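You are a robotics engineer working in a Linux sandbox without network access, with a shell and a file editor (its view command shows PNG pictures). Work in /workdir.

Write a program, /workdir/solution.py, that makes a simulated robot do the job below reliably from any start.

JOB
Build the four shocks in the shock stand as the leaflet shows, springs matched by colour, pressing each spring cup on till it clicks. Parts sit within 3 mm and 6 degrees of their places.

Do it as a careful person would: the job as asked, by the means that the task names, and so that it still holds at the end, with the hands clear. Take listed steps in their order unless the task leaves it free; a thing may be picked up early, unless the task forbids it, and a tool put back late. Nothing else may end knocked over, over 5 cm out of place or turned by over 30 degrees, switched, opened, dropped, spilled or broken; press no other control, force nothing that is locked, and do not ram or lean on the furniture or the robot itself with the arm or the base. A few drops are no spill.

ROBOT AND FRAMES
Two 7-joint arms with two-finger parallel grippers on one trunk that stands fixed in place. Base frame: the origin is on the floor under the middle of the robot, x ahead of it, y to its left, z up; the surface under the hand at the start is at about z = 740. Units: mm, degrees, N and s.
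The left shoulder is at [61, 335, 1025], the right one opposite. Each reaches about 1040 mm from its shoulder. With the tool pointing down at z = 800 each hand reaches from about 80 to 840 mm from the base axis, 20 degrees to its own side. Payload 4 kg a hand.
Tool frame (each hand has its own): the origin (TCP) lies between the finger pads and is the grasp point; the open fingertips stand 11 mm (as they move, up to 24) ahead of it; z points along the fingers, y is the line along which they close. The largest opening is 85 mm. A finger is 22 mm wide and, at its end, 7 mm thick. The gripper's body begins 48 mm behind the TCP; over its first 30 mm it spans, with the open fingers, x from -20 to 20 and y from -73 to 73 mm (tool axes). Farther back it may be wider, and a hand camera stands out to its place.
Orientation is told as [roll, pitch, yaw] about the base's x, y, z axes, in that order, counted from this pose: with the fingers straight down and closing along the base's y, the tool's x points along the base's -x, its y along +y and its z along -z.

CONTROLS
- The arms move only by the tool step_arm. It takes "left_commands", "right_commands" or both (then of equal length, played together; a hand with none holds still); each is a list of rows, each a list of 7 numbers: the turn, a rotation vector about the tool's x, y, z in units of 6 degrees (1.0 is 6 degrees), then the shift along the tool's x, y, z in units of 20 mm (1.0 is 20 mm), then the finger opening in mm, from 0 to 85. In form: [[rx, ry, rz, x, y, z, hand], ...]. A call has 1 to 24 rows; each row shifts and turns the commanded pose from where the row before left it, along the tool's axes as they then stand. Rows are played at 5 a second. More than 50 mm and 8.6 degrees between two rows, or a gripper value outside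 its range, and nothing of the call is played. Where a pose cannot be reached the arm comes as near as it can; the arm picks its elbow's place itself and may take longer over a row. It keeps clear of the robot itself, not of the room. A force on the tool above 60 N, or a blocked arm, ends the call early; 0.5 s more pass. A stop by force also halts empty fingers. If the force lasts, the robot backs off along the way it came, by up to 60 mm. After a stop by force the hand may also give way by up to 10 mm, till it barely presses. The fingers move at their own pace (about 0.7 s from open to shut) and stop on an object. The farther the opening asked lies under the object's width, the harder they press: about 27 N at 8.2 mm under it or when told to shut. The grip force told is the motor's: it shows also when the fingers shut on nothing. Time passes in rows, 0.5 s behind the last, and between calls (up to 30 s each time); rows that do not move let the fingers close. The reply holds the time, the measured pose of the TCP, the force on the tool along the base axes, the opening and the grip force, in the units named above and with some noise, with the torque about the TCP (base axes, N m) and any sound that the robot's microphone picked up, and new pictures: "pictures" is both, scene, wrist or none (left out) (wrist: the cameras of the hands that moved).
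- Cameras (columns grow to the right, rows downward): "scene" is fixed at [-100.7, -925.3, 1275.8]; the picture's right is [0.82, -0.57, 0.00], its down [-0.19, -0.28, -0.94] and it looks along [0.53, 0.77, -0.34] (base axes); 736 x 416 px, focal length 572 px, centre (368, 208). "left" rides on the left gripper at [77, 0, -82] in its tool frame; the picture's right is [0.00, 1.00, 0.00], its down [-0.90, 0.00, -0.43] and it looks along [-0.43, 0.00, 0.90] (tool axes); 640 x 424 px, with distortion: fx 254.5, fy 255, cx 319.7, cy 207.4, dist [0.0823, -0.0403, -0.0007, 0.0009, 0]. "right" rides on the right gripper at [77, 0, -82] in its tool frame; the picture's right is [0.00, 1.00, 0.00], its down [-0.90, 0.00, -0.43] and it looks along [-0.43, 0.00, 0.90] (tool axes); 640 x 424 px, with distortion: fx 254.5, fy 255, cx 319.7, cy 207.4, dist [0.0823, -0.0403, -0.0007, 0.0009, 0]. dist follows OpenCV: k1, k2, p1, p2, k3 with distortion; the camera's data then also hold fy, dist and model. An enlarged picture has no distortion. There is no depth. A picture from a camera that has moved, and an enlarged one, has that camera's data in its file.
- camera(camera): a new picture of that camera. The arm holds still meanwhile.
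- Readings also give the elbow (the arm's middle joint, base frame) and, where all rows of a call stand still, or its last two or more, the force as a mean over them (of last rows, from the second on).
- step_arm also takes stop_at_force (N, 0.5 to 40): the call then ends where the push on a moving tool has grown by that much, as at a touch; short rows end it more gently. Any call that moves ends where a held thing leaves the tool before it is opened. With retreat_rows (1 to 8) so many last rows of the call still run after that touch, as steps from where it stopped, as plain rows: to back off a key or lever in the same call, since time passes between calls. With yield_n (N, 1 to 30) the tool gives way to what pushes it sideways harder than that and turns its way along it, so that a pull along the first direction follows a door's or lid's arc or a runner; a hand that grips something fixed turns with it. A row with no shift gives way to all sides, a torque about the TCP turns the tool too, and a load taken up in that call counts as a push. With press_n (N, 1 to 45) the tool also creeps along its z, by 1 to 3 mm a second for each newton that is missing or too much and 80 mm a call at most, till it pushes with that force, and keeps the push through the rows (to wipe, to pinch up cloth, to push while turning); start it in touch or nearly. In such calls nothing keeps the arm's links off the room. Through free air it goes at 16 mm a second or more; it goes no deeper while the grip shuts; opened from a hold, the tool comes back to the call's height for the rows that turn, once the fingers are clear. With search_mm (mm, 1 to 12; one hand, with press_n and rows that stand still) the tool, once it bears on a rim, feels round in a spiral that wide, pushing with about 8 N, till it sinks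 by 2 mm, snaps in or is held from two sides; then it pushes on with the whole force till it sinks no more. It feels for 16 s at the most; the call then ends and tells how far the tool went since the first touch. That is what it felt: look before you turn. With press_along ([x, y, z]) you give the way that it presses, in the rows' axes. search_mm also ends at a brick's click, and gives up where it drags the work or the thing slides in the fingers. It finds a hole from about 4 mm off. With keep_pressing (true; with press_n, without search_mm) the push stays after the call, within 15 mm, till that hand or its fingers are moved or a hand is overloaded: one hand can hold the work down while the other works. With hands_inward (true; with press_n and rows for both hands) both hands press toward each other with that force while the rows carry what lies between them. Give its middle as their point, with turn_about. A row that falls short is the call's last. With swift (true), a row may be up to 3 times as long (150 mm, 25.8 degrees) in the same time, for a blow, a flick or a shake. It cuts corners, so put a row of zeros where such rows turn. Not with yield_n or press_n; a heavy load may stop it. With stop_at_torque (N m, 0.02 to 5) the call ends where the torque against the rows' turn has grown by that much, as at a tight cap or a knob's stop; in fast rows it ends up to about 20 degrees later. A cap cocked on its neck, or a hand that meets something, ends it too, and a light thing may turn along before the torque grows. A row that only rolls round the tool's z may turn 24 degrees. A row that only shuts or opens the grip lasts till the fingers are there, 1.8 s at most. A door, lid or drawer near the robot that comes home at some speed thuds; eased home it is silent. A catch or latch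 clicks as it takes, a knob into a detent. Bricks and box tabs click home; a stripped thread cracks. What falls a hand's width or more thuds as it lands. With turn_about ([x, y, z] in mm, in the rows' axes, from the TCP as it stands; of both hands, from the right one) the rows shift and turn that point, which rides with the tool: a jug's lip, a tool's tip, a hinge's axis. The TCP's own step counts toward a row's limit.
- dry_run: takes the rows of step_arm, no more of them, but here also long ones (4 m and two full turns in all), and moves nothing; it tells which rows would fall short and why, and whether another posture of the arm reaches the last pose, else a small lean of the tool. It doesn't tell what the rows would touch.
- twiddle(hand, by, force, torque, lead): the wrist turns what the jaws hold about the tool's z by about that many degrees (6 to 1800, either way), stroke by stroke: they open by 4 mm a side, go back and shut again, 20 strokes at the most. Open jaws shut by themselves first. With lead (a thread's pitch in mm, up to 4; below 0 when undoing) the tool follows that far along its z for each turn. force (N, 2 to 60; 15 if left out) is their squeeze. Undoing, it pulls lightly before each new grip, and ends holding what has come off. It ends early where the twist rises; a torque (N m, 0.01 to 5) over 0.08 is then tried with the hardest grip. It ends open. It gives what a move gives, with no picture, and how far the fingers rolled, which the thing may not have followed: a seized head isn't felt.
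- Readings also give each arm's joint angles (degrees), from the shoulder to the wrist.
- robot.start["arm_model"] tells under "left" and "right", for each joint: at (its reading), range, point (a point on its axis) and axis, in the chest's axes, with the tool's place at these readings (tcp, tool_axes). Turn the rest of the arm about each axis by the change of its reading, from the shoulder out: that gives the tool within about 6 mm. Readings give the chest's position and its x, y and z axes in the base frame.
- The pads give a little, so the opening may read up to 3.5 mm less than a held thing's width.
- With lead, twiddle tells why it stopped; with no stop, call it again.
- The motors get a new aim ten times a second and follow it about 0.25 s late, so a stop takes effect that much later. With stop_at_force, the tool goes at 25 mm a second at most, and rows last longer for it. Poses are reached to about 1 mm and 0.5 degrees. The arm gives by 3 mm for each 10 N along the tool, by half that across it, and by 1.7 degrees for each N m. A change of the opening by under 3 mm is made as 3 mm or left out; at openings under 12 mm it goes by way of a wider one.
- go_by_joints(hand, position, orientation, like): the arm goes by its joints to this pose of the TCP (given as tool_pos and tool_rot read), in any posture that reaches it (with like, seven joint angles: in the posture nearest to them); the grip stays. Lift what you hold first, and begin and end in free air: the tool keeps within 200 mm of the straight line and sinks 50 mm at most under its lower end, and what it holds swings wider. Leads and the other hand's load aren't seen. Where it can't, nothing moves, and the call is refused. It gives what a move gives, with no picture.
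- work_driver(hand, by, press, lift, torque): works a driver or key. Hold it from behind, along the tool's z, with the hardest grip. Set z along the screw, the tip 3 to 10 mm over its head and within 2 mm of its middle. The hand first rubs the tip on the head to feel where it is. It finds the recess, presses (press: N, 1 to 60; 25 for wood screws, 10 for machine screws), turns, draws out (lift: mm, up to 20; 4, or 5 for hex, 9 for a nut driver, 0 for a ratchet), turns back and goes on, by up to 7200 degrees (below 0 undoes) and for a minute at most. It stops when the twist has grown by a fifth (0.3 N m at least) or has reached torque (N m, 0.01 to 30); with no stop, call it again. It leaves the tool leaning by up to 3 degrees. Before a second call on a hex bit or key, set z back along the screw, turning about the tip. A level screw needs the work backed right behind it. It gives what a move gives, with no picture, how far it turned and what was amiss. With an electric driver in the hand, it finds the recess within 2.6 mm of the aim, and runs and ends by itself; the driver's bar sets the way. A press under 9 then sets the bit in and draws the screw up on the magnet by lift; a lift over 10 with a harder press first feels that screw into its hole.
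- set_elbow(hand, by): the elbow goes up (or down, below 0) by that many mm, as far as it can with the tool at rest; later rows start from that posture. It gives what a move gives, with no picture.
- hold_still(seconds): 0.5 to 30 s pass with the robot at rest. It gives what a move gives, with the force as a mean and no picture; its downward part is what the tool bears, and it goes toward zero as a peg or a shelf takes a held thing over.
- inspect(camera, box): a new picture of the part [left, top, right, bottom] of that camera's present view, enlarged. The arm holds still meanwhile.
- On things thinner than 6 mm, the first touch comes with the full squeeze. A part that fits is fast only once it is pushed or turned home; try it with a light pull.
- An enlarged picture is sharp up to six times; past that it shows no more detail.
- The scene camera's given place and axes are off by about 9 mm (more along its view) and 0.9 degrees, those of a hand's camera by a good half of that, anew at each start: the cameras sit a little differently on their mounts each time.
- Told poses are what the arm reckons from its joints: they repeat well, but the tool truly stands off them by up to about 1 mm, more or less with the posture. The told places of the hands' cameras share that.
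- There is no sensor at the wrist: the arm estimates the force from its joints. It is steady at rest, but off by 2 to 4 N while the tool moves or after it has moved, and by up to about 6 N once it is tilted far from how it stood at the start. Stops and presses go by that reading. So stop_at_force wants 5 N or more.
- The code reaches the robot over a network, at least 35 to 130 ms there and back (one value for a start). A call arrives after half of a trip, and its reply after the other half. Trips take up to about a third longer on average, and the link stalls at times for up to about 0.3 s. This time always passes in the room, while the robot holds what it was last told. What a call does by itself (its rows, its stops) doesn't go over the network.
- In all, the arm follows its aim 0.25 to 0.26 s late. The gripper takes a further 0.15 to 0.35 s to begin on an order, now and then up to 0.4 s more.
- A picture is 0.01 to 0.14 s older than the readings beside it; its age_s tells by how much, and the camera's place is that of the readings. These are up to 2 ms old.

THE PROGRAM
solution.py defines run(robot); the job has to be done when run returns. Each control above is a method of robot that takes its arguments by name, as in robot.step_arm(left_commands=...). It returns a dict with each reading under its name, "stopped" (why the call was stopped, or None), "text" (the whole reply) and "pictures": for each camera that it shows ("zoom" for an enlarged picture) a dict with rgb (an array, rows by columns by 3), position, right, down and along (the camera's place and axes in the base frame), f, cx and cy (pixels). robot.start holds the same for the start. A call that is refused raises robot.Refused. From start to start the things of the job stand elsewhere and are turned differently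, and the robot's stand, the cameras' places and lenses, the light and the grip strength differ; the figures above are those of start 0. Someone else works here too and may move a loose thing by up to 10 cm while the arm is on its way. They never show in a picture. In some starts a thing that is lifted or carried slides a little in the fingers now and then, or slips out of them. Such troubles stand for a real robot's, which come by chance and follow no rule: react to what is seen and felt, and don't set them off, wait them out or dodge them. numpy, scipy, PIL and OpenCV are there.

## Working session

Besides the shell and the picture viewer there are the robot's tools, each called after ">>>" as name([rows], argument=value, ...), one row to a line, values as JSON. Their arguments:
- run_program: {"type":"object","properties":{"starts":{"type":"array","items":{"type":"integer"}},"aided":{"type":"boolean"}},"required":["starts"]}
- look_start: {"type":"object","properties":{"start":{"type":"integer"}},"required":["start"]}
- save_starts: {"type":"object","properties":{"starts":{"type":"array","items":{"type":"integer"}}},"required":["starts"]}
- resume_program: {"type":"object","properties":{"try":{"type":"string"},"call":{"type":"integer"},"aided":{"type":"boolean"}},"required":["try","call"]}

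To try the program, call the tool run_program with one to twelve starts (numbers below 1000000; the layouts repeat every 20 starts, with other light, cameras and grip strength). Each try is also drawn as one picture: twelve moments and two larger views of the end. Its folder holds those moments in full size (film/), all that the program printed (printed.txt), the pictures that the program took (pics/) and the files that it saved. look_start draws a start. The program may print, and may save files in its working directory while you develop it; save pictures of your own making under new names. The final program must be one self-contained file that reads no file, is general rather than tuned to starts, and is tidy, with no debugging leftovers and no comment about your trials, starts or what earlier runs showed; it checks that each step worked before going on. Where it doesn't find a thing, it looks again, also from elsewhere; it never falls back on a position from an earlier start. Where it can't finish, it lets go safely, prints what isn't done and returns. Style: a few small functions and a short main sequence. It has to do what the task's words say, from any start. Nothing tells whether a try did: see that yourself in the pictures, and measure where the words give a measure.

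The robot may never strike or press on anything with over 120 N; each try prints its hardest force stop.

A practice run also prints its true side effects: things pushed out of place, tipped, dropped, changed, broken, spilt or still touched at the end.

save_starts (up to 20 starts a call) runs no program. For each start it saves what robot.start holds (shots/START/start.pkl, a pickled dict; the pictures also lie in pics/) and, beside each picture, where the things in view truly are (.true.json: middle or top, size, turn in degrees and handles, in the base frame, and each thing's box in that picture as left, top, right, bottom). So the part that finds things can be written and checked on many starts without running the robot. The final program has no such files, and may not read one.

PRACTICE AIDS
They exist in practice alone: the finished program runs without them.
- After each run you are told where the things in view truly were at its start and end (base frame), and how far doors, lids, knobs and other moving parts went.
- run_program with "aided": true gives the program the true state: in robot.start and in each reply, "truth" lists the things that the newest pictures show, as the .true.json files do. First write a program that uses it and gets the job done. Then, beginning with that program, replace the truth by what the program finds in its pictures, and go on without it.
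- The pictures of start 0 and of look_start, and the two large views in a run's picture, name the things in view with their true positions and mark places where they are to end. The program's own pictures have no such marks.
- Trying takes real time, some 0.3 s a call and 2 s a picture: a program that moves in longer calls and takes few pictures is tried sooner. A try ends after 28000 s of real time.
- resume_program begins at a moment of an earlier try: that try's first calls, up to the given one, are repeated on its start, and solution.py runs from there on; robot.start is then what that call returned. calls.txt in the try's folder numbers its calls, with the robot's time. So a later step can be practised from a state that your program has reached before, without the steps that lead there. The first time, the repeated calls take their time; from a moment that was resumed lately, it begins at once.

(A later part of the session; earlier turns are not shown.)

```bash
cd /workdir; cat w/p2.py
```

```text
# ---------------------------------------------------------------- the things

@dataclass(eq=False)
class Thing:
    """The stand or a part. Its axis is the z of rot and begins at pos, at the end that is down once built."""
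    kind: str
    colour: str
    pos: np.ndarray
    rot: np.ndarray
    score: float = 0.0

    @property
    def axis(self):
        return self.rot[:, 2]

    @property
    def length(self):
        return LENGTH[self.kind, self.colour]

    @property
    def middle(self):
        return self.at(self.length / 2)

    def at(self, height):
        return self.pos + height * self.axis

    def placed(self, points):
        return self.pos + points @ self.rot.T

    def carried(self, pos, rot):
        return replace(self, pos=pos + rot @ self.pos, rot=rot @ self.rot)

    def relative(self, pos, rot):
        return replace(self, pos=rot.T @ (self.pos - pos), rot=rot.T @ self.rot)

    def spun(self, by):
        return replace(self, rot=self.rot @ turn(UP * by))

    def nudged(self, move, pivot):
        spin = turn(move[3:])
        return self.carried(pivot - spin @ pivot + move[:3], spin)

    def cloud(self):
        """Points all over its surface."""
        found = []
        for _, profile, x in pieces(self.kind, self.colour):
            heights, radii = np.array(profile).T
            levels = np.linspace(heights[0], heights[-1], int(np.ptp(heights) / 9) + 2)
            found.append(rings(tuple(zip(levels, np.interp(levels, heights, radii))), x, 12))
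        return self.placed(np.vstack(found))

    def overlaps(self, other):
        mine, its = (np.linspace(thing.at(6), thing.at(thing.length - 6), 12) for thing in (self, other))
        return np.linalg.norm(mine[:, None] - its, axis=2).min() < 15


def pieces(kind, colour):
    """A thing's shape as convex turned pieces: shade, profile of (height, radius), place along the thing's x."""
    n = LENGTH[kind, colour]
    if kind == "stand":
        return [("blue" if x < 0 else "warm", ((10, 16.1), (33.5, 16.1), (34, 15.6)), x) for _, x in SOCKETS]
    if kind == "spring":
        return [(colour, ((0.7, 12), (n - 0.7, 12)), 0)]
    if kind == "cup":
        return [("dark", ((0, 13), (8, 13), (13, 8)), 0)]
    body = 0.556 * n - 8
    return [(colour, ((8, 9.5), (10, 11.5), (22, 11.5)), 0), (colour, ((25.5, 12.8), (31.5, 12.8)), 0),
            (None, ((31.5, 10), (body, 10), (body + 7, 6.5)), 0),
            ("dark", ((n - 28, 4), (n - 25, 6.5), (n - 22, 6.5), (n - 20, 4.5)), 0),
            ("dark", ((n - 20, 4.5), (n - 4.5, 4.5), (n - 2, 3.7), (n - 0.7, 2.4), (n, 0.5)), 0)]


@lru_cache(maxsize=None)
def rings(profile, x=0, count=48):
    around = np.arange(count) * 2 * np.pi / count
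    return np.array([(x + radius * np.cos(a), radius * np.sin(a), height) for height, radius in profile for a in around])


# ---------------------------------------------------------------- pictures

def camera_axes(picture):
    return Rotation.from_matrix(np.array([picture["right"], picture["down"], picture["along"]]).T).as_matrix()


def white_of(rgb):
    """The colour of grey in this camera."""
    pixels = rgb.reshape(-1, 3).astype(np.float32)
    return np.median(pixels[(pixels.min(1) > 0.7 * pixels.max(1)) & (pixels.max(1) > 70)], axis=0)


class View:
    """An enlarged picture with its camera, as maps of how blue, how orange and how dark each pixel is."""

    def __init__(self, picture, white, mount, fingers):
        self.told = np.array(picture["position"], float), camera_axes(picture)
        self.f, self.centre = picture["f"], np.array([picture["cx"], picture["cy"]]) - 0.5
        self.size, self.fingers = np.array(picture["rgb"].shape[1::-1]), fingers
        self.set_mount(mount)
        red, green, blue = np.moveaxis(cv2.GaussianBlur(np.minimum(picture["rgb"] / white, 255 / white.max()), (0, 0), 0.6), 2, 0)
        self.maps = {"blue": np.maximum((blue - (red + green) / 2) / (blue + 0.3), -0.1) / 0.45,
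                     "orange": np.maximum((red - green) / (red + 0.15), 0.0) / 0.3,
                     "dark": (1 - np.minimum(np.maximum(red, blue), 1.0)) / 0.6,
                     "warm": ((red - blue) / (red + 0.4)).clip(0, 0.5) / 0.4}
        self.busy = cv2.blur(np.hypot(*np.gradient(cv2.GaussianBlur(np.log(green + 0.2), (0, 0), 1))), (5, 5))

    def set_mount(self, mount):
        """Corrects the camera's told place by a shift and a turn in its own axes."""
        pos, axes = self.told
        self.pos, self.axes = pos + axes @ mount[:3], axes @ turn(mount[3:])

    def project(self, points):
        local = (points - self.pos) @ self.axes
        return self.f * local[..., :2] / np.maximum(local[..., 2:], 1.0) + self.centre

    def scale(self, point):
        """Pixels to a millimetre."""
        return self.f / max((point - self.pos) @ self.axes[:, 2], 30.0)

    def hull(self, points):
        """Which of the points make up their outline, in turn."""
        return cv2.convexHull(self.project(points).astype(np.float32), returnPoints=False)[:, 0]

    def covers(self, points, pixels, margin):
        """Which pixels lie within a margin in mm round a convex body."""
        polygon = self.project(points[self.hull(points)])
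        outward = unit(np.roll(polygon, -1, 0) - polygon) @ QUARTER
        return (pixels @ outward.T - (polygon * outward).sum(1) < margin * self.scale(points.mean(0))).all(1)


def sample(image, pixels):
    flat = pixels.reshape(len(pixels), -1, 2).astype(np.float32)
    return cv2.remap(image, flat, None, cv2.INTER_LINEAR, borderMode=cv2.BORDER_REPLICATE).reshape(pixels.shape[:-1])


# ---------------------------------------------------------------- fitting a thing to pictures

def trace(thing, view, loop):
    """Points a millimetre apart on the outline of the thing's own points, with their pixels and outward normals."""
    loop = loop[view.hull(thing.placed(loop))]
    loop = np.vstack([loop, loop[:1]])
    steps = np.diff(view.project(thing.placed(loop)), axis=0)
    run = np.r_[0, np.cumsum(np.linalg.norm(steps, axis=1))] / view.scale(thing.middle)
    marks = np.arange(0, run[-1], 1.0)
    points = np.array([np.interp(marks, run, column) for column in loop.T]).T
    normals = unit(steps)[np.searchsorted(run, marks, side="right") - 1] @ QUARTER
    return points, view.project(thing.placed(points)), normals


def outlines(thing, view, others):
    """The thing's edges as (shade, sort, points, pixels, normals, which of them can be seen)."""
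    own = [(shade, rings(profile, x)) for shade, profile, x in pieces(thing.kind, thing.colour)]
    bodies = [(shade, thing.placed(loop), loop) for shade, loop in own]
    bodies += [(shade, other.placed(rings(profile, x)), None) for other in others
               for shade, profile, x in pieces(other.kind, other.colour)]
    edges = [(shade, "coil" if thing.kind == "spring" else "rim", loop) for shade, loop in own if shade]
    if thing.kind == "cup" and angle(thing.axis, view.pos - thing.pos) < 75:
        edges += [("dark", "crease", rings(((13, radius),))) for radius in (5, 8)]
    for shade, sort, loop in edges:
        points, pixels, normals = trace(thing, view, loop)
        distance = np.linalg.norm(thing.placed(loop.mean(0)) - view.pos)
        seen = ((pixels > 3) & (pixels < view.size - 4)).all(1)
        for finger in view.fingers:
            seen &= ~view.covers(finger, pixels, 1.0)
        for its_shade, body, its_loop in bodies:
            in_front = np.linalg.norm(body.mean(0) - view.pos) < distance
            alike = sort != "crease" and (its_shade == shade or {its_shade, shade} == {"warm", "orange"})
            if its_loop is not loop and (in_front or alike):
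                seen &= ~view.covers(body, pixels, 1.0)
        yield shade, sort, points, pixels, normals, seen


def nearest_edges(view, shade, sort, pixels, normals, scale, reach):
    """How many pixels along the normals the picture's edges lie from the given ones, and how strong they are."""
    span = max(reach * scale, 2.0)
    across = np.arange(-span - 2, span + 2, 0.5)
    along = scale * (np.linspace(-3.6, 3.6, 13) if sort == "coil" else np.array([-0.4, 0, 0.4]))
    band = sample(view.maps[shade], pixels[:, None, None] + across[:, None, None] * normals[:, None, None]
                  + along[:, None] * (normals @ QUARTER)[:, None, None])
    profile = np.maximum.accumulate(band.max(2)[:, ::-1], 1)[:, ::-1] if sort == "coil" else band.mean(2)
    blur = max(1.5, 0.5 * scale)
    drop = -4 * blur * gaussian_filter1d(profile, blur, axis=1, order=1, mode="nearest")
    drop = 4 * abs(drop) if sort == "crease" else drop
    best = 1 + np.argmax((drop * np.exp(-0.5 * (across / span) ** 2))[:, 1:-1], axis=1)
    before, peak, after = (drop[np.arange(len(best)), best + k] for k in (-1, 0, 1))
    shift = np.clip((before - after) / np.minimum(2 * (before - 2 * peak + after), -1e-6), -1, 1)
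    return across[best] + shift / 2, peak


class Match:
    """A thing's outline paired with the edges that a view shows within reach of it."""

    def __init__(self, thing, view, others, reach):
        self.view, self.scale, self.close, self.seen, pairs = view, view.scale(thing.middle), 0, 0, []
        for shade, sort, points, pixels, normals, seen in outlines(thing, view, others):
            offset, strength = nearest_edges(view, shade, sort, pixels, normals, self.scale, reach)
            found = seen & (strength > 0.25)
            pairs.append((points[found], (pixels + offset[:, None] * normals)[found], normals[found]))
            self.close += (found & (abs(offset) < max(0.7 * self.scale, 1.0))).sum()
            self.seen += seen.sum()
        self.points, self.targets, self.normals = map(np.concatenate, zip(*pairs))

    def misfit(self, thing):
        return ((self.view.project(thing.placed(self.points)) - self.targets) * self.normals).sum(1) / self.scale


def settle(misfit, x, reach):
    """Robust least squares; x is counted in standard deviations from what was expected."""
    one = np.eye(len(x))
    for _ in range(4):
        errors = misfit(x)
        slopes = np.array([misfit(x + 1e-3 * step) - errors for step in one]) / 1e-3
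        weighted = slopes * 2 / (1 + (3 * errors / reach) ** 2)
        x = x - np.linalg.solve(weighted @ slopes.T + one, weighted @ errors + x)
    return x


def fit(thing, views, others=(), slack=LOOSE, pivot=None, reach=4.0):
    """The thing moved to where the views show it; its score is the share of its outline that is found."""
    pivot, x, now = thing.middle if pivot is None else pivot, np.zeros(6), thing
    for limit in [r for r in (8, 6, 4, 3, 2, 1.5, 1, 1) if r <= reach]:
        matches = [Match(now, view, others, limit) for view in views]
        x = settle(lambda x: np.concatenate([m.misfit(thing.nudged(x * slack, pivot)) for m in matches]), x, limit)
        now = thing.nudged(x * slack, pivot)
    matches = [Match(now, view, others, 1.5) for view in views]
    return replace(now, score=sum(m.close for m in matches) / (sum(m.seen for m in matches) + 5))


def fit_mount(stands, views):
    """The camera's mount that makes the stands seen in several views one and the same, and that stand."""
    matches = [Match(stand, view, (), 1.5) for stand, view in zip(stands, views)]
    first = Thing("stand", "both", stands[0].pos * [1, 1, 0] + TABLE * UP, turn(UP * bearing(stands[0].rot[:, 0])))

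    def apply(x):
        for view in views:
            view.set_mount(x[:6] * MOUNT)
        return first.nudged(x[6:] * [10, 10, 0, 0.1, 0.1, 6], first.pos)

    x = np.zeros(12)
    for limit in (50, 5, 1, 1):
        x = settle(lambda x: np.concatenate([m.misfit(apply(x)) for m in matches]), x, limit)
    return x[:6] * MOUNT, apply(x)


# ---------------------------------------------------------------- searching pictures for things

def resting_poses(kind):
    """The ways that a thing may stand or lie, as the turn and the height of its origin."""
    if kind == "stand":
        return [(turn(UP * yaw), TABLE) for yaw in range(0, 360, 5)]
    upright = [] if kind == "shock" else [(np.eye(3), TABLE + 4)]
    heights = {"shock": (12, 24), "spring": (14,), "cup": ()}[kind]
    yaws = range(0, 360, 6) if kind == "shock" else range(0, 180, 10)
    return upright + [(turn(UP * yaw) @ turn(Y * 90), TABLE + height) for yaw in yaws for height in heights]


def probes(thing):
    """For each shade, points just inside and just outside the thing's flanks."""
    found = {}
    sideways = rings(((0, 1),), 0, 12)
    sideways = sideways[abs(sideways @ thing.rot[2]) < 0.2]
    for shade, profile, x in pieces(thing.kind, thing.colour):
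        heights, radii = np.array(profile).T
        for height in np.linspace(heights[0] + 2, heights[-1] - 2, int(np.ptp(heights) / 14) + 2) if shade else ():
            radius = np.interp(height, heights, radii)
            found.setdefault(shade, []).append([x * X + height * UP + r * sideways for r in (radius - 2, radius + 4)])
    return {shade: thing.placed(np.concatenate(pairs, axis=1)) for shade, pairs in found.items()}


def guesses(kind, colour, views, centre, radius):
    """The likeliest places for a thing, from the space that all views show filled with its shades."""
    cells = np.arange(-radius - 70, radius + 70, CELL)
    grid = np.stack(np.meshgrid(centre[0] + cells, centre[1] + cells, [0.0], indexing="ij"), -1)[:, :, 0]

    @lru_cache(maxsize=None)
    def solid(view, shade):
        size = int((7 if kind == "spring" else 2) * view.scale(centre)) | 1
        image = cv2.morphologyEx(view.maps[shade].clip(0, 1.5), cv2.MORPH_CLOSE, np.ones((size, size)))
        for finger in view.fingers:
            cv2.fillConvexPoly(image, view.project(finger[view.hull(finger)]).astype(np.int32), 0)
        image[[0, -1]] = image[:, [0, -1]] = 0
        return cv2.GaussianBlur(image, (0, 0), view.scale(centre))

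    @lru_cache(maxsize=None)
    def filled(shade, level):
        return np.min([sample(solid(view, shade), view.project(grid + level * CELL * UP)) for view in views], axis=0)

    def mean_at(shade, points):
        steps = np.round(points / CELL).astype(int)
        return sum(np.roll(filled(shade, z // 2 * 2), (-x, -y), (0, 1)) for x, y, z in steps) / len(steps)

    found = []
    for rot, height in resting_poses(kind):
        model = Thing(kind, colour, height * UP - LENGTH[kind, colour] / 2 * rot[:, 2] * [1, 1, 0], rot)
        score = np.min([mean_at(shade, inner) - mean_at(shade, outer) for shade, (inner, outer) in probes(model).items()], 0)
        for i, j in np.argwhere((score > 0.15) & (score == cv2.dilate(score, np.ones((9, 9))))):
            found.append(replace(model, pos=model.pos + grid[i, j], score=score[i, j]))
    return distinct(found, lambda a, b: np.linalg.norm(a.middle - b.middle) < 14 and angle(a.axis, b.axis) < 45)


def distinct(things, same, merit=lambda thing: thing.score):
    kept = []
    for thing in sorted(things, key=merit, reverse=True):
        if not any(same(thing, other) for other in kept):
            kept.append(thing)
    return kept


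def at_rest(part):
    """The part with its y level, and upright or level where it nearly is."""
    tilt = angle(part.axis, UP)
    tilt = 0 if tilt < 6 else 90 if abs(tilt - 90) < 3 else tilt
    rot = turn(UP * bearing(part.axis)) @ turn(Y * tilt)
    return replace(part, pos=part.middle - part.length / 2 * rot[:, 2], rot=rot)


def clutter(views, part, points):
    """How much the views show at these points other than the part and a plain surface."""
    edges = [sample(view.busy, view.project(points)[:, None])[:, 0] * view.scale(part.middle)
             * ~view.covers(part.cloud(), view.project(points), 2.0) for view in views]
    return np.mean(np.clip(np.array(edges) / 0.05 - 0.5, 0, 1))
```

```bash
cd /workdir; cat w/p3.py; cat w/dev.py; cat w/lg.py; cat w/sv.py
```

```text
# ---------------------------------------------------------------- arms

class Arm:
    """One arm with its gripper and camera."""

    def __init__(self, robot, side):
        self.robot, self.side, self.sign = robot, side, 1 if side == "left" else -1
        start = robot.start
        self.shoulder = np.add(start["chest position"], start["arm_model"][side]["point"][1])
        self.read(start)
        self.lens = start["pictures"][side]
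        self.eye = self.rot.T @ (self.lens["position"] - self.pos), self.rot.T @ camera_axes(self.lens)
        self.white = white_of(self.lens["rgb"])
        self.mount = np.zeros(6)
        self.opening = 40.0
        self.held = None    # the part in the fingers, in tool axes

    def read(self, reply):
        self.pos = np.array(reply[self.side + "_tool_pos"], float)
        self.rot = Rotation.from_euler("xyz", reply[self.side + "_tool_rot"], degrees=True).as_matrix() @ HAND_DOWN
        self.width = reply[self.side + "_grip_width"]
        self.push = reply[self.side + "_wrist_force"][2]
        self.joints = reply[self.side + "_joint angles"]
        return reply

    def boxes(self, opening):
        """The hand as boxes in tool axes: two fingers, two linkages, the body and the camera."""
        tip, half = fingertip(opening), opening / 2
        sides = [[(0, s * (half + 6), tip - 19), (11, 6, 19)] for s in (-1, 1)]
        sides += [[(0, s * (half / 2 + 28), tip - 66), (18, 22, 28)] for s in (-1, 1)]
        camera = self.eye[0] - 12 * self.eye[1][:, 2]
        return np.array(sides + [[(0, 0, -200), (42, 46, 135)], [camera, (25, 23, 22)]], float)

    def stretch(self, pos, rot):
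        return np.linalg.norm(pos - WRIST * rot[:, 2] - self.shoulder)

    def winding(self, pos, rot):
        """The hand's turn from having its camera toward the shoulder; the wrist can't pass 0 or 360."""
        return self.sign * (tilt_and_yaw(rot)[1] - bearing(pos - self.shoulder)) % 360

    def reaches(self, pos, rot):
        return self.stretch(pos, rot) < REACH and 30 < self.winding(pos, rot) < 330

    def yaw_to(self, pos, rot):
        """The turn about the vertical that leads to a pose without winding the wrist past its stop."""
        now = self.winding(self.pos, self.rot)
        now += 360 * round((180 - self.joints[6] - now) / 360)
        around = bearing(pos - self.shoulder) - bearing(self.pos - self.shoulder)
        return self.sign * (self.winding(pos, rot) - now) + around

    def play(self, poses, **stops):
        """Passes through the poses, one to a row, and returns the last reply."""
        rows, last = [], (self.pos, self.rot)
        for pos, rot in poses:
            step = np.r_[turn_of(last[1].T @ rot) / 6, last[1].T @ (pos - last[0]) / 20, self.opening]
            rows.append(step.tolist())
            last = pos, rot
        for first in range(0, len(rows), 24):
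            reply = self.read(self.robot.step_arm(**{self.side + "_commands": rows[first:first + 24]}, **stops))
            if self.held and self.width < 4:
                self.held = None
                raise Trouble("the part left the fingers")
            if reply["stopped"]:
                break
        return reply

    def line(self, pos, rot=None, step=30.0, **stops):
        """A straight move with at most a small turn."""
        twist = np.zeros(3) if rot is None else turn_of(rot @ self.rot.T)
        count = int(max(np.linalg.norm(pos - self.pos) / step, np.linalg.norm(twist) / 6)) + 1
        shares = np.arange(1, count + 1) / count
        return self.play([(self.pos + s * (pos - self.pos), turn(s * twist) @ self.rot) for s in shares], **stops)

    def is_at(self, pos, rot):
        return np.linalg.norm(pos - self.pos) < 5 and np.linalg.norm(turn_of(rot @ self.rot.T)) < 3

    def travel(self, pos, rot):
        """A move through free air with any turn."""
        (tilt, yaw), new_tilt = tilt_and_yaw(self.rot), tilt_and_yaw(rot)[0]
        spin, lean = self.yaw_to(pos, rot), new_tilt - tilt
        count = int(max(np.linalg.norm(pos - self.pos) / 42, np.linalg.norm([*lean, spin]) / 7.8)) + 1
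        self.play([(self.pos + s * (pos - self.pos), turn(tilt + s * lean) @ hand_down(yaw + s * spin))
                   for s in np.arange(1, count + 1) / count])
        if not self.is_at(pos, rot):
            self.change_posture(pos, rot)
        if not self.is_at(pos, rot):
            raise Trouble(f"the {self.side} arm fell short")

    def change_posture(self, pos, rot):
        """Goes to the pose by the joints, with the elbow up and the wrist unwound."""
        posture = [-self.sign * bearing(pos - self.shoulder), 35, 0, 85, 0, 60, 180 - self.winding(pos, rot)]
        angles = Rotation.from_matrix(rot @ HAND_DOWN).as_euler("xyz", degrees=True)
        try:
            self.read(self.robot.go_by_joints(hand=self.side, position=pos.tolist(), orientation=angles.tolist(),
                                              like=[float(q) for q in posture]))
        except self.robot.Refused as refusal:
            print(f"The {self.side} arm keeps its posture: {refusal}")

    def above(self, pos, rot, held=None):
        """The place over a pose at which the hand and what it holds are clear of everything on the table."""
        points = np.vstack([*corners(self.boxes(20)), *([held.cloud()] if held else [])])
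        return self.drawn_in(np.r_[pos[:2], max(pos[2], SAFE - (points @ rot[2]).min())], rot)

    def rise(self):
        top = self.above(self.pos, self.rot, self.held)
        if top[2] > self.pos[2] + 2:
            self.line(self.pos + min(top[2] - self.pos[2], 50) * UP, step=15)
            self.line(top)

    def park(self):
        pos, rot = np.array([400, 420 * self.sign, 1040.0]), hand_down(90 * self.sign)
        if not self.is_at(pos, rot):
            self.rise()
            self.travel(pos, rot)
            if self.joints[1] < 0:
                self.change_posture(pos, rot)

    def feel_to(self, pos, rot=None, force=8.0, step=4.0):
        """A slow move that ends at a touch. Returns how far it stopped short, and the reply."""
        reply = self.line(pos, rot, step, stop_at_force=force)
        return np.linalg.norm(pos - self.pos), reply

    def set_fingers(self, opening):
        self.opening = float(opening)
        self.play([(self.pos, self.rot)] * 2)

    def let_go(self):
        self.held = None
        self.set_fingers(self.width + 14)

    def holding(self):
        """The held part in the base frame."""
        return self.held.carried(self.pos, self.rot)

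    def drawn_in(self, pos, rot):
        """The nearest place at the same height that is in reach."""
        while self.stretch(pos, rot) > REACH:
            pos = pos + 5 * unit((self.shoulder - pos) * [1, 1, 0])
        return pos

    def look(self, points, margin=0.0):
        """An enlarged picture that covers the points, as far as the camera sees them."""
        lens, points = self.lens, np.vstack([points + margin * side for side in (X, -X, Y, -Y, UP, -UP)])
        local = ((points - self.pos) @ self.rot - self.eye[0]) @ self.eye[1]
        pixels = lens["f"] * local[:, :2] / np.maximum(local[:, 2:], 1.0) + [lens["cx"], lens["cy"]]
        size = np.array(lens["rgb"].shape[1::-1])
        low, high = np.clip(pixels.min(0), 0, size), np.clip(pixels.max(0), 0, size)
        half = size * max(((high - low) / size).max(), 1 / 6) / 2
        middle = np.clip((low + high) / 2, half, size - half)
        box = [int(round(v)) for v in (*(middle - half), *(middle + half))]
        picture = self.robot.inspect(camera=self.side, box=box)["pictures"]["zoom"]
        fingers = corners(self.boxes(self.width)[:4]) @ self.rot.T + self.pos
        return View(picture, self.white, self.mount, fingers)


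# ---- development logging
import pickle as _pk, builtins as _b, time as _t, inspect as _ins
_LOG=open('log.txt','w',buffering=1);_N=[0];_TR=[None];_T=[0]
def print(*a):
    s=' '.join(str(x) for x in a);_LOG.write(s+'\n')
    if s.startswith(('Trying','Not done','The ')): _b.print('%.0f'%_T[0],s)
np.set_printoptions(suppress=True,precision=1,linewidth=200)
_NAMES={('shock','blue'):'short shock',('shock','orange'):'long shock',('spring','blue'):'short coil',('spring','orange'):'long coil',('cup','dark'):'cup',('stand','both'):'stand'}
def _err(t):
    T=[x for x in _TR[0] or [] if _NAMES[t.kind,t.colour] in x['name']]
    if not T: return ''
    b=min(T,key=lambda x:np.linalg.norm(t.middle-x['centre']));return 'err %s tilt %.0f/%s'%(t.middle-b['centre'],angle(t.axis,UP),b['tilt'])
def _d(t): return '%s %s %.2f at %s ax %s'%(t.kind,t.colour,t.score,t.middle,np.round(t.axis*100).astype(int))
_read=Arm.read
def _r(s,reply):
    s.reply=reply;_read(s,reply);_T[0]=reply['time_s']
    if reply.get('stopped') or 'heard' in reply['text']: print('     !',reply['time_s'],s.side,s.pos,'F',s.push,'w',s.width,(reply['stopped'] or '')[:150],reply.get('heard',''))
    return reply
Arm.read=_r
_look=Arm.look
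def _l(s,points,margin=0):
    got=[];rb=s.robot
    class _R:
        def inspect(_,**k): got.append(rb.inspect(**k));return got[-1]
    s.robot=_R()
    try: v=_look(s,points,margin)
    finally: s.robot=rb
    pic=dict(got[-1]['pictures']['zoom']);pic['rgb']=cv2.imencode('.png',pic['rgb'])[1]
    v.index=_N[0];_N[0]+=1;_TR[0]=got[-1].get('truth');tag=_ins.stack()[1].function
    rec=dict(tag=tag,side=s.side,pic=pic,pos=s.pos,rot=s.rot,width=s.width,eye=s.eye,white=s.white,mount=s.mount,truth=_TR[0],t=_T[0],points=points,held=None if not s.held else dict(s.held.__dict__),fingers=v.fingers)
    with open('views.pkl','ab') as f:_pk.dump(rec,f)
    return v
Arm.look=_l
_travel=Arm.travel
def _tr(s,pos,rot):
    w=s.winding(pos,rot);_travel(s,pos,rot);print('        travel',_T[0],s.side,pos,'w%d D%d lean%d'%(w,s.stretch(pos,rot),angle(rot[:,2],-UP)),'q',np.round(s.joints).astype(int))
Arm.travel=_tr
_feel=Arm.feel_to
def _fe(s,pos,*a,**k):
    r=_feel(s,pos,*a,**k);print('    feel',_T[0],s.side,'goal',pos,'off',s.pos-pos,'F',s.push);return r
Arm.feel_to=_fe
_fit=fit
def fit(thing,views,others=(),slack=LOOSE,pivot=None,reach=4.0):
    r=_fit(thing,views,others,slack,pivot,reach);who=_ins.currentframe().f_back.f_code.co_name
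    if who in('pick','measure_held','renew_stand','is_seated','line_up','aim_at'):
        print('    fit',who,'v%d'%views[-1].index,_d(r),'moved',r.middle-thing.middle,'%.1f'%angle(r.axis,thing.axis),_err(r))
        with open('fits.pkl','ab') as f:_pk.dump((who,[v.index for v in views],thing.__dict__,[o.__dict__ for o in others],slack,pivot,reach,r.__dict__),f)
    return r
def _wrap(name,after):
    f=globals()[name]
    def g(*a,**k):
        t=_t.process_time();r=f(*a,**k);after(r,_t.process_time()-t,*a);return r
    globals()[name]=g
_wrap('calibrate',lambda r,t,b,a:print('CAL',a.side,a.mount,_err(b.stand),'yaw %.1f'%bearing(b.stand.rot[:,0]),'v%d'%_N[0]))
_wrap('scan',lambda r,t,b,c,rad,w:print('  scan',c,rad,'v%d cpu %.1f'%(r[1][0].index,t),*['\n      '+_d(x)+' '+_err(x) for x in r[0]]))
_wrap('best_pick',lambda r,t,*a:print('  pick',r[0].side,_d(r[1]),'heldax',np.round(r[2].axis*100),'yaw %.0f cpu %.1f'%(tilt_and_yaw(hand_pose(r[1],r[2])[1])[1],t)))
_wrap('best_handover',lambda r,t,*a:print('  handover',_d(r[0]),'heldax',np.round(r[1].axis*100),'cpu %.1f'%t))
_wrap('close_on',lambda r,t,a,*x:print('  closed',_T[0],a.side,a.width,'F',a.push,'grip',a.reply[a.side+'_grasp_force']))
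_wrap('install',lambda r,t,b,s:print('DONE',_T[0],s.kind,s.pos[0]))
import sys,glob,re
d=glob.glob('/workdir/runs/'+sys.argv[1]+'*')[0];a=float(sys.argv[2]) if len(sys.argv)>2 else 0;b=float(sys.argv[3]) if len(sys.argv)>3 else 1e9
trav=len(sys.argv)>4;t=0;out=[];last=None
for l in open(d+'/log.txt'):
    l=l.rstrip();m=re.match(r'\s*(travel|feel|closed|DONE|!) ([\d.]+)',l)
    if m:t=float(m.group(2))
    if not a<=t<=b or (l.lstrip().startswith('travel') and not trav):continue
    m=re.match(r'\s*fit (\w+) (v\d+) \w+ \w+ ([\d.]+)',l)
    if m and last and last[:2]==m.groups()[:2]:
        if float(m.group(3))>float(last[2]): out[-1]=l+' *';last=m.groups()
        continue
    last=m.groups() if m else None;out.append(l)
for l in out: print(re.sub(r'\[ +','[',re.sub(r'(?<=\S)  +',' ',l))[:200])
# show logged fits: sv.py run view... (refit with the present code)
from tv import *
def fits(d):
    out=[]
    with open(d+'/fits.pkl','rb') as f:
        while True:
            try: out.append(pickle.load(f))
            except EOFError: return out
if __name__=='__main__':
    d=glob.glob('/workdir/runs/'+sys.argv[1]+'*')[0];L=load(d);F=fits(d);ims=[]
    for i in map(int,sys.argv[2:]):
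        v=mk(L[i]);c=[f for f in F if f[1][-1]==i]
        if not c: ims.append(draw(v,[]));continue
        who,vs,t,oth,slack,pivot,reach,r=max(c,key=lambda f:f[-1]['score']);oth=[Thing(**o) for o in oth]
        f=fit(Thing(**t),[mk(L[k]) for k in vs],oth,slack,pivot,reach);print(i,who,round(r['score'],2),round(f.score,2),f.middle-Thing(**r).middle,Match(f,v,oth,1.5).seen)
        ims.append(draw(v,[f],oth))
    mont(ims,'/workdir/w/a.png',3 if len(ims)>4 else 2,640)
```

```bash
cd /workdir; cat w/p4.py
```

```text
# ---------------------------------------------------------------- finding things

class Bench:
    """The arms, and what is known of the things on the table."""

    def __init__(self, robot):
        self.left, self.right = Arm(robot, "left"), Arm(robot, "right")
        self.stand = None
        self.built = []     # the parts in the stand, in its axes
        self.loose = []     # the parts seen lying about
        self.blocked = []   # place and closing line of grips that failed

    def other(self, arm):
        return self.right if arm is self.left else self.left

    def use(self, arm):
        self.other(arm).park()
        arm.rise()
        return arm

    def in_base(self, part):
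        return part.carried(self.stand.pos, self.stand.rot)

    def fixtures(self):
        """The stand and what is built in it."""
        return [self.stand] + [self.in_base(part) for part in self.built]


def survey(arm, centre, radius):
    """Two views from side by side of a patch of the table."""
    rot, height = hand_down(90 * arm.sign), max(250, 2.3 * radius)
    patch = corners(np.array([[centre, (1.4 * radius, radius, 0)]]))[0]
    views = []
    for ahead in (40, -70) if arm.pos[0] > centre[0] else (-70, 40):
        pos = centre + ahead * X + (height - 91) * UP - (77 - 0.14 * height) * rot[:, 0]
        arm.travel(arm.above(pos, rot, arm.held), rot)
        views.append(arm.look(patch))
    return views


def stations(around):
    """Places from which to search the table, the nearest first."""
    offsets = (0, 0), (0, 1), (0, -1), (-0.6, 0.5), (-0.6, -0.5), (0, 1.8), (0, -1.8), (0.5, 0.5), (0.5, -0.5)
    return [np.array([480 + 260 * x, around + 260 * y, TABLE + 15]) for x, y in offsets]


def stand_in(view, centre, others=()):
    found = [fit(guess, [view], others, UNCALIBRATED, reach=6) for guess in guesses("stand", "both", [view], centre, 160)[:2]]
    return max((stand for stand in found if stand.score > FOUND + 0.1), key=lambda stand: stand.score, default=None)


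def search_stand(bench, arm):
    """Surveys the table till two views show the stand."""
    for centre in stations(bench.stand.pos[1] if bench.stand else 20):
        views = survey(arm, centre, 160)
        stands = [stand_in(view, centre, [arm.holding()] if arm.held else []) for view in views]
        if all(stands):
            bench.stand = fit_mount(stands, views)[1]
            return stands, views
    raise Trouble("the stand was not found")


def calibrate(bench, arm):
    """Finds how the camera sits on the hand, from far and near views of the stand with the hand turned."""
    for _ in range(3):
        stands, views = search_stand(bench, bench.use(arm))
        centre = bench.stand.middle
        for winding, height in ((60, 110), (130, 190), (200, 110), (270, 140)):
            rot = hand_down(bearing(centre - arm.shoulder) + arm.sign * winding)
            arm.travel(arm.drawn_in(centre + height * UP - 25 * rot[:, 0], rot), rot)
            view = arm.look(bench.stand.cloud(), 20)
            if stand := stand_in(view, centre):
                stands, views = stands + [stand], views + [view]
        arm.mount, bench.stand = fit_mount(stands, views)
        if sum(fit(bench.stand, [view], reach=0).score > FOUND for view in views) == len(views) > 4:
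            return
    raise Trouble(f"the {arm.side} camera could not be calibrated")


def scan(bench, centre, radius, wanted):
    """Surveys a patch and renews what is known of the loose parts there."""
    views = survey(bench.use(bench.left if centre[1] > bench.stand.pos[1] else bench.right), centre, radius)
    fixtures, found = bench.fixtures(), []
    sockets = np.array([bench.stand.placed(x * X)[:2] for _, x in SOCKETS])

    def is_there(part):
        off_stand = all(np.linalg.norm(sockets - part.at(height)[:2], axis=1).min() > 22 for height in (6, part.length / 2))
        return off_stand and (abs(part.middle - centre)[:2] < [1.4 * radius, radius + 30]).all()

    for kind, colour in LENGTH:
        count = sum((part.kind, part.colour) == (kind, colour) for part in bench.built)
        if kind != "stand" and count < (4 if kind == "cup" else 2):
            likely = [guess for guess in guesses(kind, colour, views, centre, 1.2 * radius) if is_there(guess)]
            found += [at_rest(fit(guess, views, fixtures)) for guess in likely[:8]]
    found = [part for part in found if part.score > 0.35 and -5 < part.cloud()[:, 2].min() - TABLE < 18]
    found = distinct(found, Thing.overlaps, lambda part: part.score + 0.25 * (part.kind == wanted))
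    bench.loose = found + [part for part in bench.loose
                           if np.linalg.norm((part.middle - centre)[:2]) > 0.8 * radius and not any(map(part.overlaps, found))]
    return found, views


def find(bench, kind, colour):
    """A loose part of this sort, with two near views of it."""
    def of_sort(parts):
        return sorted((part for part in parts if (part.kind, part.colour) == (kind, colour)), key=lambda part: -part.score)

    for station in [None] + stations(bench.stand.pos[1]):
        if station is not None:
            scan(bench, station, 160, kind)
        for hint in of_sort(bench.loose):
            centre = np.r_[hint.middle[:2], TABLE + 15]
            found, views = scan(bench, centre, 85, kind)
            for part in of_sort(found):
                if part.score > FOUND and np.linalg.norm((part.middle - centre)[:2]) < 40:
                    return part, views
    raise Trouble(f"no {colour} {kind} was found")


# ---------------------------------------------------------------- choosing grips

def grip(part, frame, lean):
    """The part in tool axes when held by a hand with these axes in the part's, leaned about its closing line."""
    width, tips = (TOP_GRIP if frame[2, 2] < -0.5 else SIDE_GRIP)[part.kind]
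    tips = np.r_[tips[:2], tips[2] % part.length] - 11 * abs(np.sin(np.radians(lean))) * frame[:, 2]
    rot = frame @ turn(Y * lean)
    return replace(part, pos=fingertip(width) * UP - tips @ rot, rot=rot.T), width


def hand_pose(part, held):
    """Where the hand is when the part, held in this way, is at its place."""
    rot = part.rot @ held.rot.T
    return part.pos - rot @ held.pos, rot


def awkwardness(arm, pos, rot, opening, obstacles):
    """Grows with a hand's lean, the wrist's winding and the nearness of obstacles; endless where out of reach."""
    if not arm.reaches(pos, rot):
        return np.inf
    boxes = arm.boxes(opening)
    outside = abs(((obstacles - pos) @ rot)[:, None] - boxes[:, 0]) - boxes[:, 1]
    room = (np.linalg.norm(outside.clip(0), axis=2) + outside.max(2).clip(None, 0)).min()
    return (max(0, 12 - room) ** 2 / 8 + ((arm.winding(pos, rot) - 150) / 100) ** 2 + (angle(rot[:, 2], -UP) / 20) ** 2
            + max(0, 330 - arm.stretch(pos, rot)) / 10)


def overhang(arm, pos, rot, opening, back):
    """Grows as the hand nears the table, or a leaflet that might stand, leaning away, right behind x = back."""
    x, _, z = (np.vstack(corners(arm.boxes(opening))) @ rot.T + pos).T
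    return max(0, (x - back - (z - TABLE) / 2).max() + 5) / 2 + 5 * max(0, TABLE - z.min())


def best_placing(bench, arm, held, seat):
    """The seat turned to suit the hand best, with its cost. A shock's eye faces across the row, as in the leaflet."""
    beside = [part for part in bench.built if part.pos[0] != seat.pos[0]]
    obstacles = np.vstack([thing.cloud() for thing in [bench.stand, *map(bench.in_base, beside)]])
    options = []
    for spin in range(0, 360, 10):
        pos, rot = hand_pose(bench.in_base(seat.spun(spin)), held)
        cost = awkwardness(arm, pos, rot, TOP_GRIP[seat.kind][0] + 14, obstacles)
        cost += overhang(arm, pos, rot, 40, obstacles[:, 0].max() + 25)
        cost += 10 * abs(seat.spun(spin).rot[0, 0]) * (seat.kind == "shock")
        if arm.reaches(pos + (HOVER - bench.in_base(seat).pos[2]) * UP, rot):
            options.append((cost, seat.spun(spin)))
    return min(options, key=lambda option: option[0], default=(np.inf, None))


def top_grips(bench, arm, part, seat, spins):
    """Grips from the part's top with which the arm can put it in its seat, as (cost, held, width)."""
    for lean in LEANS:
        cost = abs(lean) / 3 + best_placing(bench, arm, grip(part, HAND_DOWN, lean)[0], seat)[0]
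        if cost < np.inf:
            yield from ((cost, *grip(part, turn(UP * spin) @ HAND_DOWN, lean)) for spin in spins)


def side_grips(part):
    """Grips from above on a lying part, at best with the camera toward its free end."""
    for lean, spin in product(LEANS, (0, 180)):
        yield abs(lean) / 6 + spin / 12, *grip(part, FROM_SIDE @ turn(UP * spin), lean)


def best_pick(bench, part, views, seat):
    """The arm, the part (a spring may count from either end), the grip and its width."""
    near = [thing for thing in bench.loose + bench.fixtures()[1:] if np.linalg.norm(thing.middle - part.middle) < 200]
    obstacles = np.vstack([thing.cloud() for thing in near + [bench.stand] if thing is not part])
    on_board = part.cloud()[:, 2].min() > TABLE + 3
    back = max(bench.stand.pos[0], *(thing.cloud()[:, 0].max() + 60 * on_board for thing in near + [part]))
    lying = bool(angle(part.axis, UP) > 45)
    ends = [part] + [at_rest(part.nudged(np.r_[0, 0, 0, 180 * part.rot[:, 1]], part.middle))] * (lying and part.kind == "spring")
    options = []
    for arm, end in product((bench.left, bench.right), ends):
        for cost, held, width in side_grips(end) if lying else top_grips(bench, arm, end, seat, range(0, 360, 10)):
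            pos, rot = hand_pose(end, held)
            cost += awkwardness(arm, pos, rot, width + 14, obstacles)
            if cost < np.inf and arm.reaches(pos + 50 * UP, rot):
                cost += overhang(arm, pos, rot, width + 14, back) + 40 * abs(rot[2, 1]) + arm.stretch(pos, rot) / 100
                cost += 20 * sum(np.linalg.norm(place - pos) < 30 and abs(line @ rot[:, 1]) > 0.8 for place, line in bench.blocked)
                options.append((cost, arm, end, held, width))
    if not options:
        bench.loose.remove(part)
        raise Trouble(f"a {part.kind} is out of reach")

    def with_clutter(option):
        cost, _, end, held, width = option
        pos, rot = hand_pose(end, held)
        prints = np.array(list(product(range(-12, 13, 3), np.outer((-1, 1), width / 2 + np.arange(4, 19, 3)).flat, (12, 19))))
        return cost + 15 * clutter(views, end, prints @ rot.T + pos) * (end.kind == "cup")

    return min(sorted(options, key=lambda option: option[0])[:40], key=with_clutter)[1:]


def best_handover(bench, giver, seat):
    """Where the part is held out, and the other arm's grip on its top with the grip's width."""
    taker, options = bench.other(giver), []
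    grips = list(top_grips(bench, taker, giver.held, seat, range(0, 360, 180 if seat.kind == "shock" else 30)))
    lattice = np.array(list(product(np.linspace(-1, 1, 5), repeat=3)))
    hand = np.vstack([middle + half * lattice for middle, half in giver.boxes(giver.width + 14)])
    for tilt in (35, 45, 55, 65):
        rot = turn(UP * 90 * taker.sign) @ turn(Y * tilt)
        part = replace(giver.held, pos=MEETING - giver.held.length / 2 * rot[:, 2], rot=rot)
        pos, rot = hand_pose(part, giver.held)
        own = awkwardness(giver, pos, rot, giver.width, bench.stand.cloud())
        options += [(own + cost + awkwardness(taker, *hand_pose(part, held), width + 24, hand @ rot.T + pos), part, held, width)
                    for cost, held, width in grips]
    cost, *choice = min(options, key=lambda option: option[0], default=(np.inf,))
    if cost == np.inf:
        raise Trouble("the part cannot be handed over")
    return choice


# ---------------------------------------------------------------- handling parts

def close_on(arm, part, width):
    """Shuts the fingers on the part, which they centre between them."""
    arm.set_fingers(0)
    if abs(arm.width - width) > 2.5:
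        arm.set_fingers(width + 14)
        raise Trouble(f"the fingers did not close on the {part.kind}")
    held = part.relative(arm.pos, arm.rot)
    held = held.nudged(np.r_[0, 0, 0, swing(held.axis, held.axis * [1, 0, 1])], 15 * UP)
    arm.held = replace(held, pos=held.pos * [1, 0, 1])


def pick(bench, arm, part, held, width):
    pos, rot = hand_pose(part, held)
    bench.use(arm).opening = width + 14
    arm.travel(arm.above(pos, rot), rot)
    arm.line(pos + 50 * UP)
    bench.loose = [thing for thing in bench.loose if not thing.overlaps(part)]
    seen = fit(part, [arm.look(part.cloud(), 10)], bench.loose, RESTING)
    if seen.score < FOUND:
        bench.loose.append(replace(part, score=0.0))
        raise Trouble(f"the {part.kind} is no longer where it was")
    pos, rot = hand_pose(seen.nudged(np.r_[0, 0, 0, swing(seen.axis, at_rest(seen).axis)], seen.middle), held)
    arm.line(pos + 30 * UP, rot)
    try:
        short, reply = arm.feel_to(pos)
        if short > 4:
            raise Trouble(f"the fingers met something beside the {part.kind}")
        arm.line(pos + (short + 2) * UP if reply["stopped"] else pos, rot)
        close_on(arm, seen, width)
    except Trouble:
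        bench.blocked.append((pos, rot[:, 1]))
        bench.loose.append(seen)
        raise
    arm.rise()


def measure_held(bench, arm):
    """Looks how the part sits in the fingers, where it may have slid or turned."""
    part, pads = arm.holding(), arm.pos + 15 * arm.rot[:, 2]
    view = arm.look(part.cloud(), 12)
    best = first = fit(part, [view], bench.fixtures(), HELD, pads)
    for slide, twist in product((0, 6, -6, 12), (0, 8, -8, 16, -16)) if first.score < 0.65 else ():
        seen = fit(part.nudged(np.r_[-slide * UP, twist * arm.rot[:, 1]], pads), [view], bench.fixtures(), HELD, pads)
        if seen.score > max(best.score, first.score + 0.1):
            best = seen
    if best.score < 0.4:
        raise Trouble(f"the {part.kind} is not seen in the fingers")
    arm.held = best.relative(arm.pos, arm.rot)


def hand_over(bench, giver, seat):
    """Holds a part that was lying out to the other hand, which takes it by its top."""
    taker = bench.other(giver)
    part, held, width = best_handover(bench, giver, seat)
    giver.travel(*hand_pose(part, giver.held))
    measure_held(bench, giver)
    part = giver.holding()
    pos, rot = hand_pose(part, held)
    taker.opening = width + 24
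    try:
        taker.travel(pos + 70 * part.axis, rot)
        taker.line(pos + 30 * part.axis, rot)
        if taker.feel_to(pos)[0] > 4:
            raise Trouble(f"the second hand did not get to the {part.kind}")
        taker.line(pos, rot)
        close_on(taker, part, width)
    except Trouble:
        taker.line(pos + 70 * part.axis)
        raise
    giver.let_go()
    giver.line(giver.pos - 70 * part.rot[:, 0], step=15)
    giver.park()
    return taker


def renew_stand(bench, arm):
    """Measures the stand from where the hand is, and searches for it if it is not there."""
    others = bench.fixtures()[1:] + ([arm.holding()] if arm.held else [])
    seen = fit(bench.stand, [arm.look(bench.stand.cloud(), 10)], others, FLAT, reach=3)
    if seen.score > FOUND + 0.1:
        bench.stand = seen
    else:
        arm.rise()
        search_stand(bench, arm)


def line_up(bench, arm, seat):
    """Holds the part upright just over its seat, measuring both anew. Returns the hand's place for the seat."""
    for height in (HOVER, TABLE + 50) if seat.kind == "shock" else (HOVER,):
        for again in range(4):
            goal = bench.in_base(seat)
            pos, rot = hand_pose(goal, arm.held)
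            hover = pos + (height - goal.pos[2]) * UP
            if again and np.linalg.norm(hover - arm.pos) < 6 and angle(rot[:, 2], arm.rot[:, 2]) < 4:
                arm.line(hover, rot)
                break
            if height == HOVER:
                arm.travel(hover, rot)
            elif np.linalg.norm((hover - arm.pos)[:2]) > 20 or arm.feel_to(hover, rot)[0] > 5:
                raise Trouble("the way to the socket is not free")
            renew_stand(bench, arm)
            measure_held(bench, arm)
        else:
            raise Trouble(f"the {seat.kind} did not come to rest over its seat")
    return pos


def press_home(arm, pos):
    """Presses down toward a place till the cup is heard to click."""
    return "snap" in arm.feel_to(pos, force=18.0, step=1.5)[1]["text"]


def put(bench, arm, seat):
    """Lowers the held part into its seat and lets go; a cup is pressed till it clicks."""
    cost, seat = best_placing(bench, arm, arm.held, seat)
    if cost == np.inf:
        raise Trouble("the seat is out of reach")
    pos = line_up(bench, arm, seat)
    if arm.feel_to(pos + {"shock": -2, "spring": 1, "cup": 4}[seat.kind] * UP)[0] > 5:
        raise Trouble(f"the {seat.kind} caught on the way to its seat")
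    clicked = seat.kind == "cup" and press_home(arm, pos - 10 * UP)
    arm.let_go()
    if seat.kind == "cup" and not clicked:
        top = bench.in_base(seat).at(seat.length) - fingertip(12) * arm.rot[:, 2]
        arm.line(top + 9 * UP)
        arm.set_fingers(12)
        clicked = press_home(arm, top - 12 * UP)
        arm.line(top + 9 * UP)
    arm.rise()
    return clicked


def is_seated(bench, arm, seat):
    """Whether the hand's camera shows the part in its seat, from where it is or else from other sides."""
    for winding in None, 90, 210:
        if winding:
            rot = hand_down(bearing(bench.stand.pos - arm.shoulder) + arm.sign * winding)
            arm.travel(arm.above(bench.in_base(seat).pos, rot), rot)
            renew_stand(bench, arm)
        goal = bench.in_base(seat)
        seen = fit(goal, [arm.look(goal.cloud(), 12)], bench.fixtures(), SEATED, goal.pos, reach=3)
        if seen.score > FOUND and np.linalg.norm(seen.pos - goal.pos) < 3 and angle(seen.axis, UP) < 6:
            return True
    return False


def lay_down(bench, arm):
    """Sets what the hand holds on a free patch of the table."""
    things = np.vstack([thing.cloud() for thing in bench.loose + bench.fixtures()])[:, :2]
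    spots = product((360, 400, 440), range(-100, 301, 40))
    x, y = max(((x, arm.sign * y) for x, y in spots), key=lambda spot: np.linalg.norm(things - spot, axis=1).min())
    rot = hand_down(tilt_and_yaw(arm.rot)[1])
    bench.use(arm).travel(arm.above(np.array([x, y, TABLE]), rot, arm.held), rot)
    arm.feel_to(arm.pos + (TABLE - arm.holding().cloud()[:, 2].min()) * UP)
    bench.loose.append(arm.holding())
    arm.let_go()
    arm.rise()


# ---------------------------------------------------------------- the job

def seats():
    """Every part's place in the stand's axes, in the leaflet's order."""
    for kind, (colour, x) in product(("shock", "spring", "cup"), SOCKETS):
        height = {"shock": 12, "spring": 43.5, "cup": 41.2 + LENGTH["spring", colour]}[kind]
        yield Thing(kind, "dark" if kind == "cup" else colour, np.array([x, 0, height]), np.eye(3))


def fetch(bench, seat):
    """Returns an arm that holds a part for this seat by its top."""
    arm = next((arm for arm in (bench.left, bench.right) if arm.held), None)
    if not arm:
        arm, *choice = best_pick(bench, *find(bench, seat.kind, seat.colour), seat)
        pick(bench, arm, *choice)
    return bench.use(arm) if arm.held.axis[2] < -0.7 else hand_over(bench, bench.use(arm), seat)


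def install(bench, seat):
    """Gets one part into its seat, trying again where a step fails."""
    for attempt in range(8):
        try:
            arm = fetch(bench, seat)
            clicked = put(bench, arm, seat)
            if not is_seated(bench, arm, seat):
                raise Trouble(f"the {seat.kind} is not in its seat")
            bench.built.append(seat)
            return
        except Trouble as trouble:
            print(f"Trying again: {trouble}.")
            for arm in bench.left, bench.right:
                if arm.held and attempt % 3 == 2:
                    lay_down(bench, arm)
    raise Trouble(f"a {seat.kind} could not be put in")


def run(robot):
    bench = Bench(robot)
    try:
        for arm, side in (bench.left, 1), (bench.right, 2):
            arm.park()
            calibrate(bench, arm)
            scan(bench, stations(bench.stand.pos[1])[side], 160, "shock")
        for seat in seats():
            install(bench, seat)
    except Trouble as trouble:
        print(f"Not done, {len(bench.built)} of 12 parts are in: {trouble}.")
    for arm in bench.left, bench.right:
        if arm.held:
            lay_down(bench, arm)
        arm.park()
```

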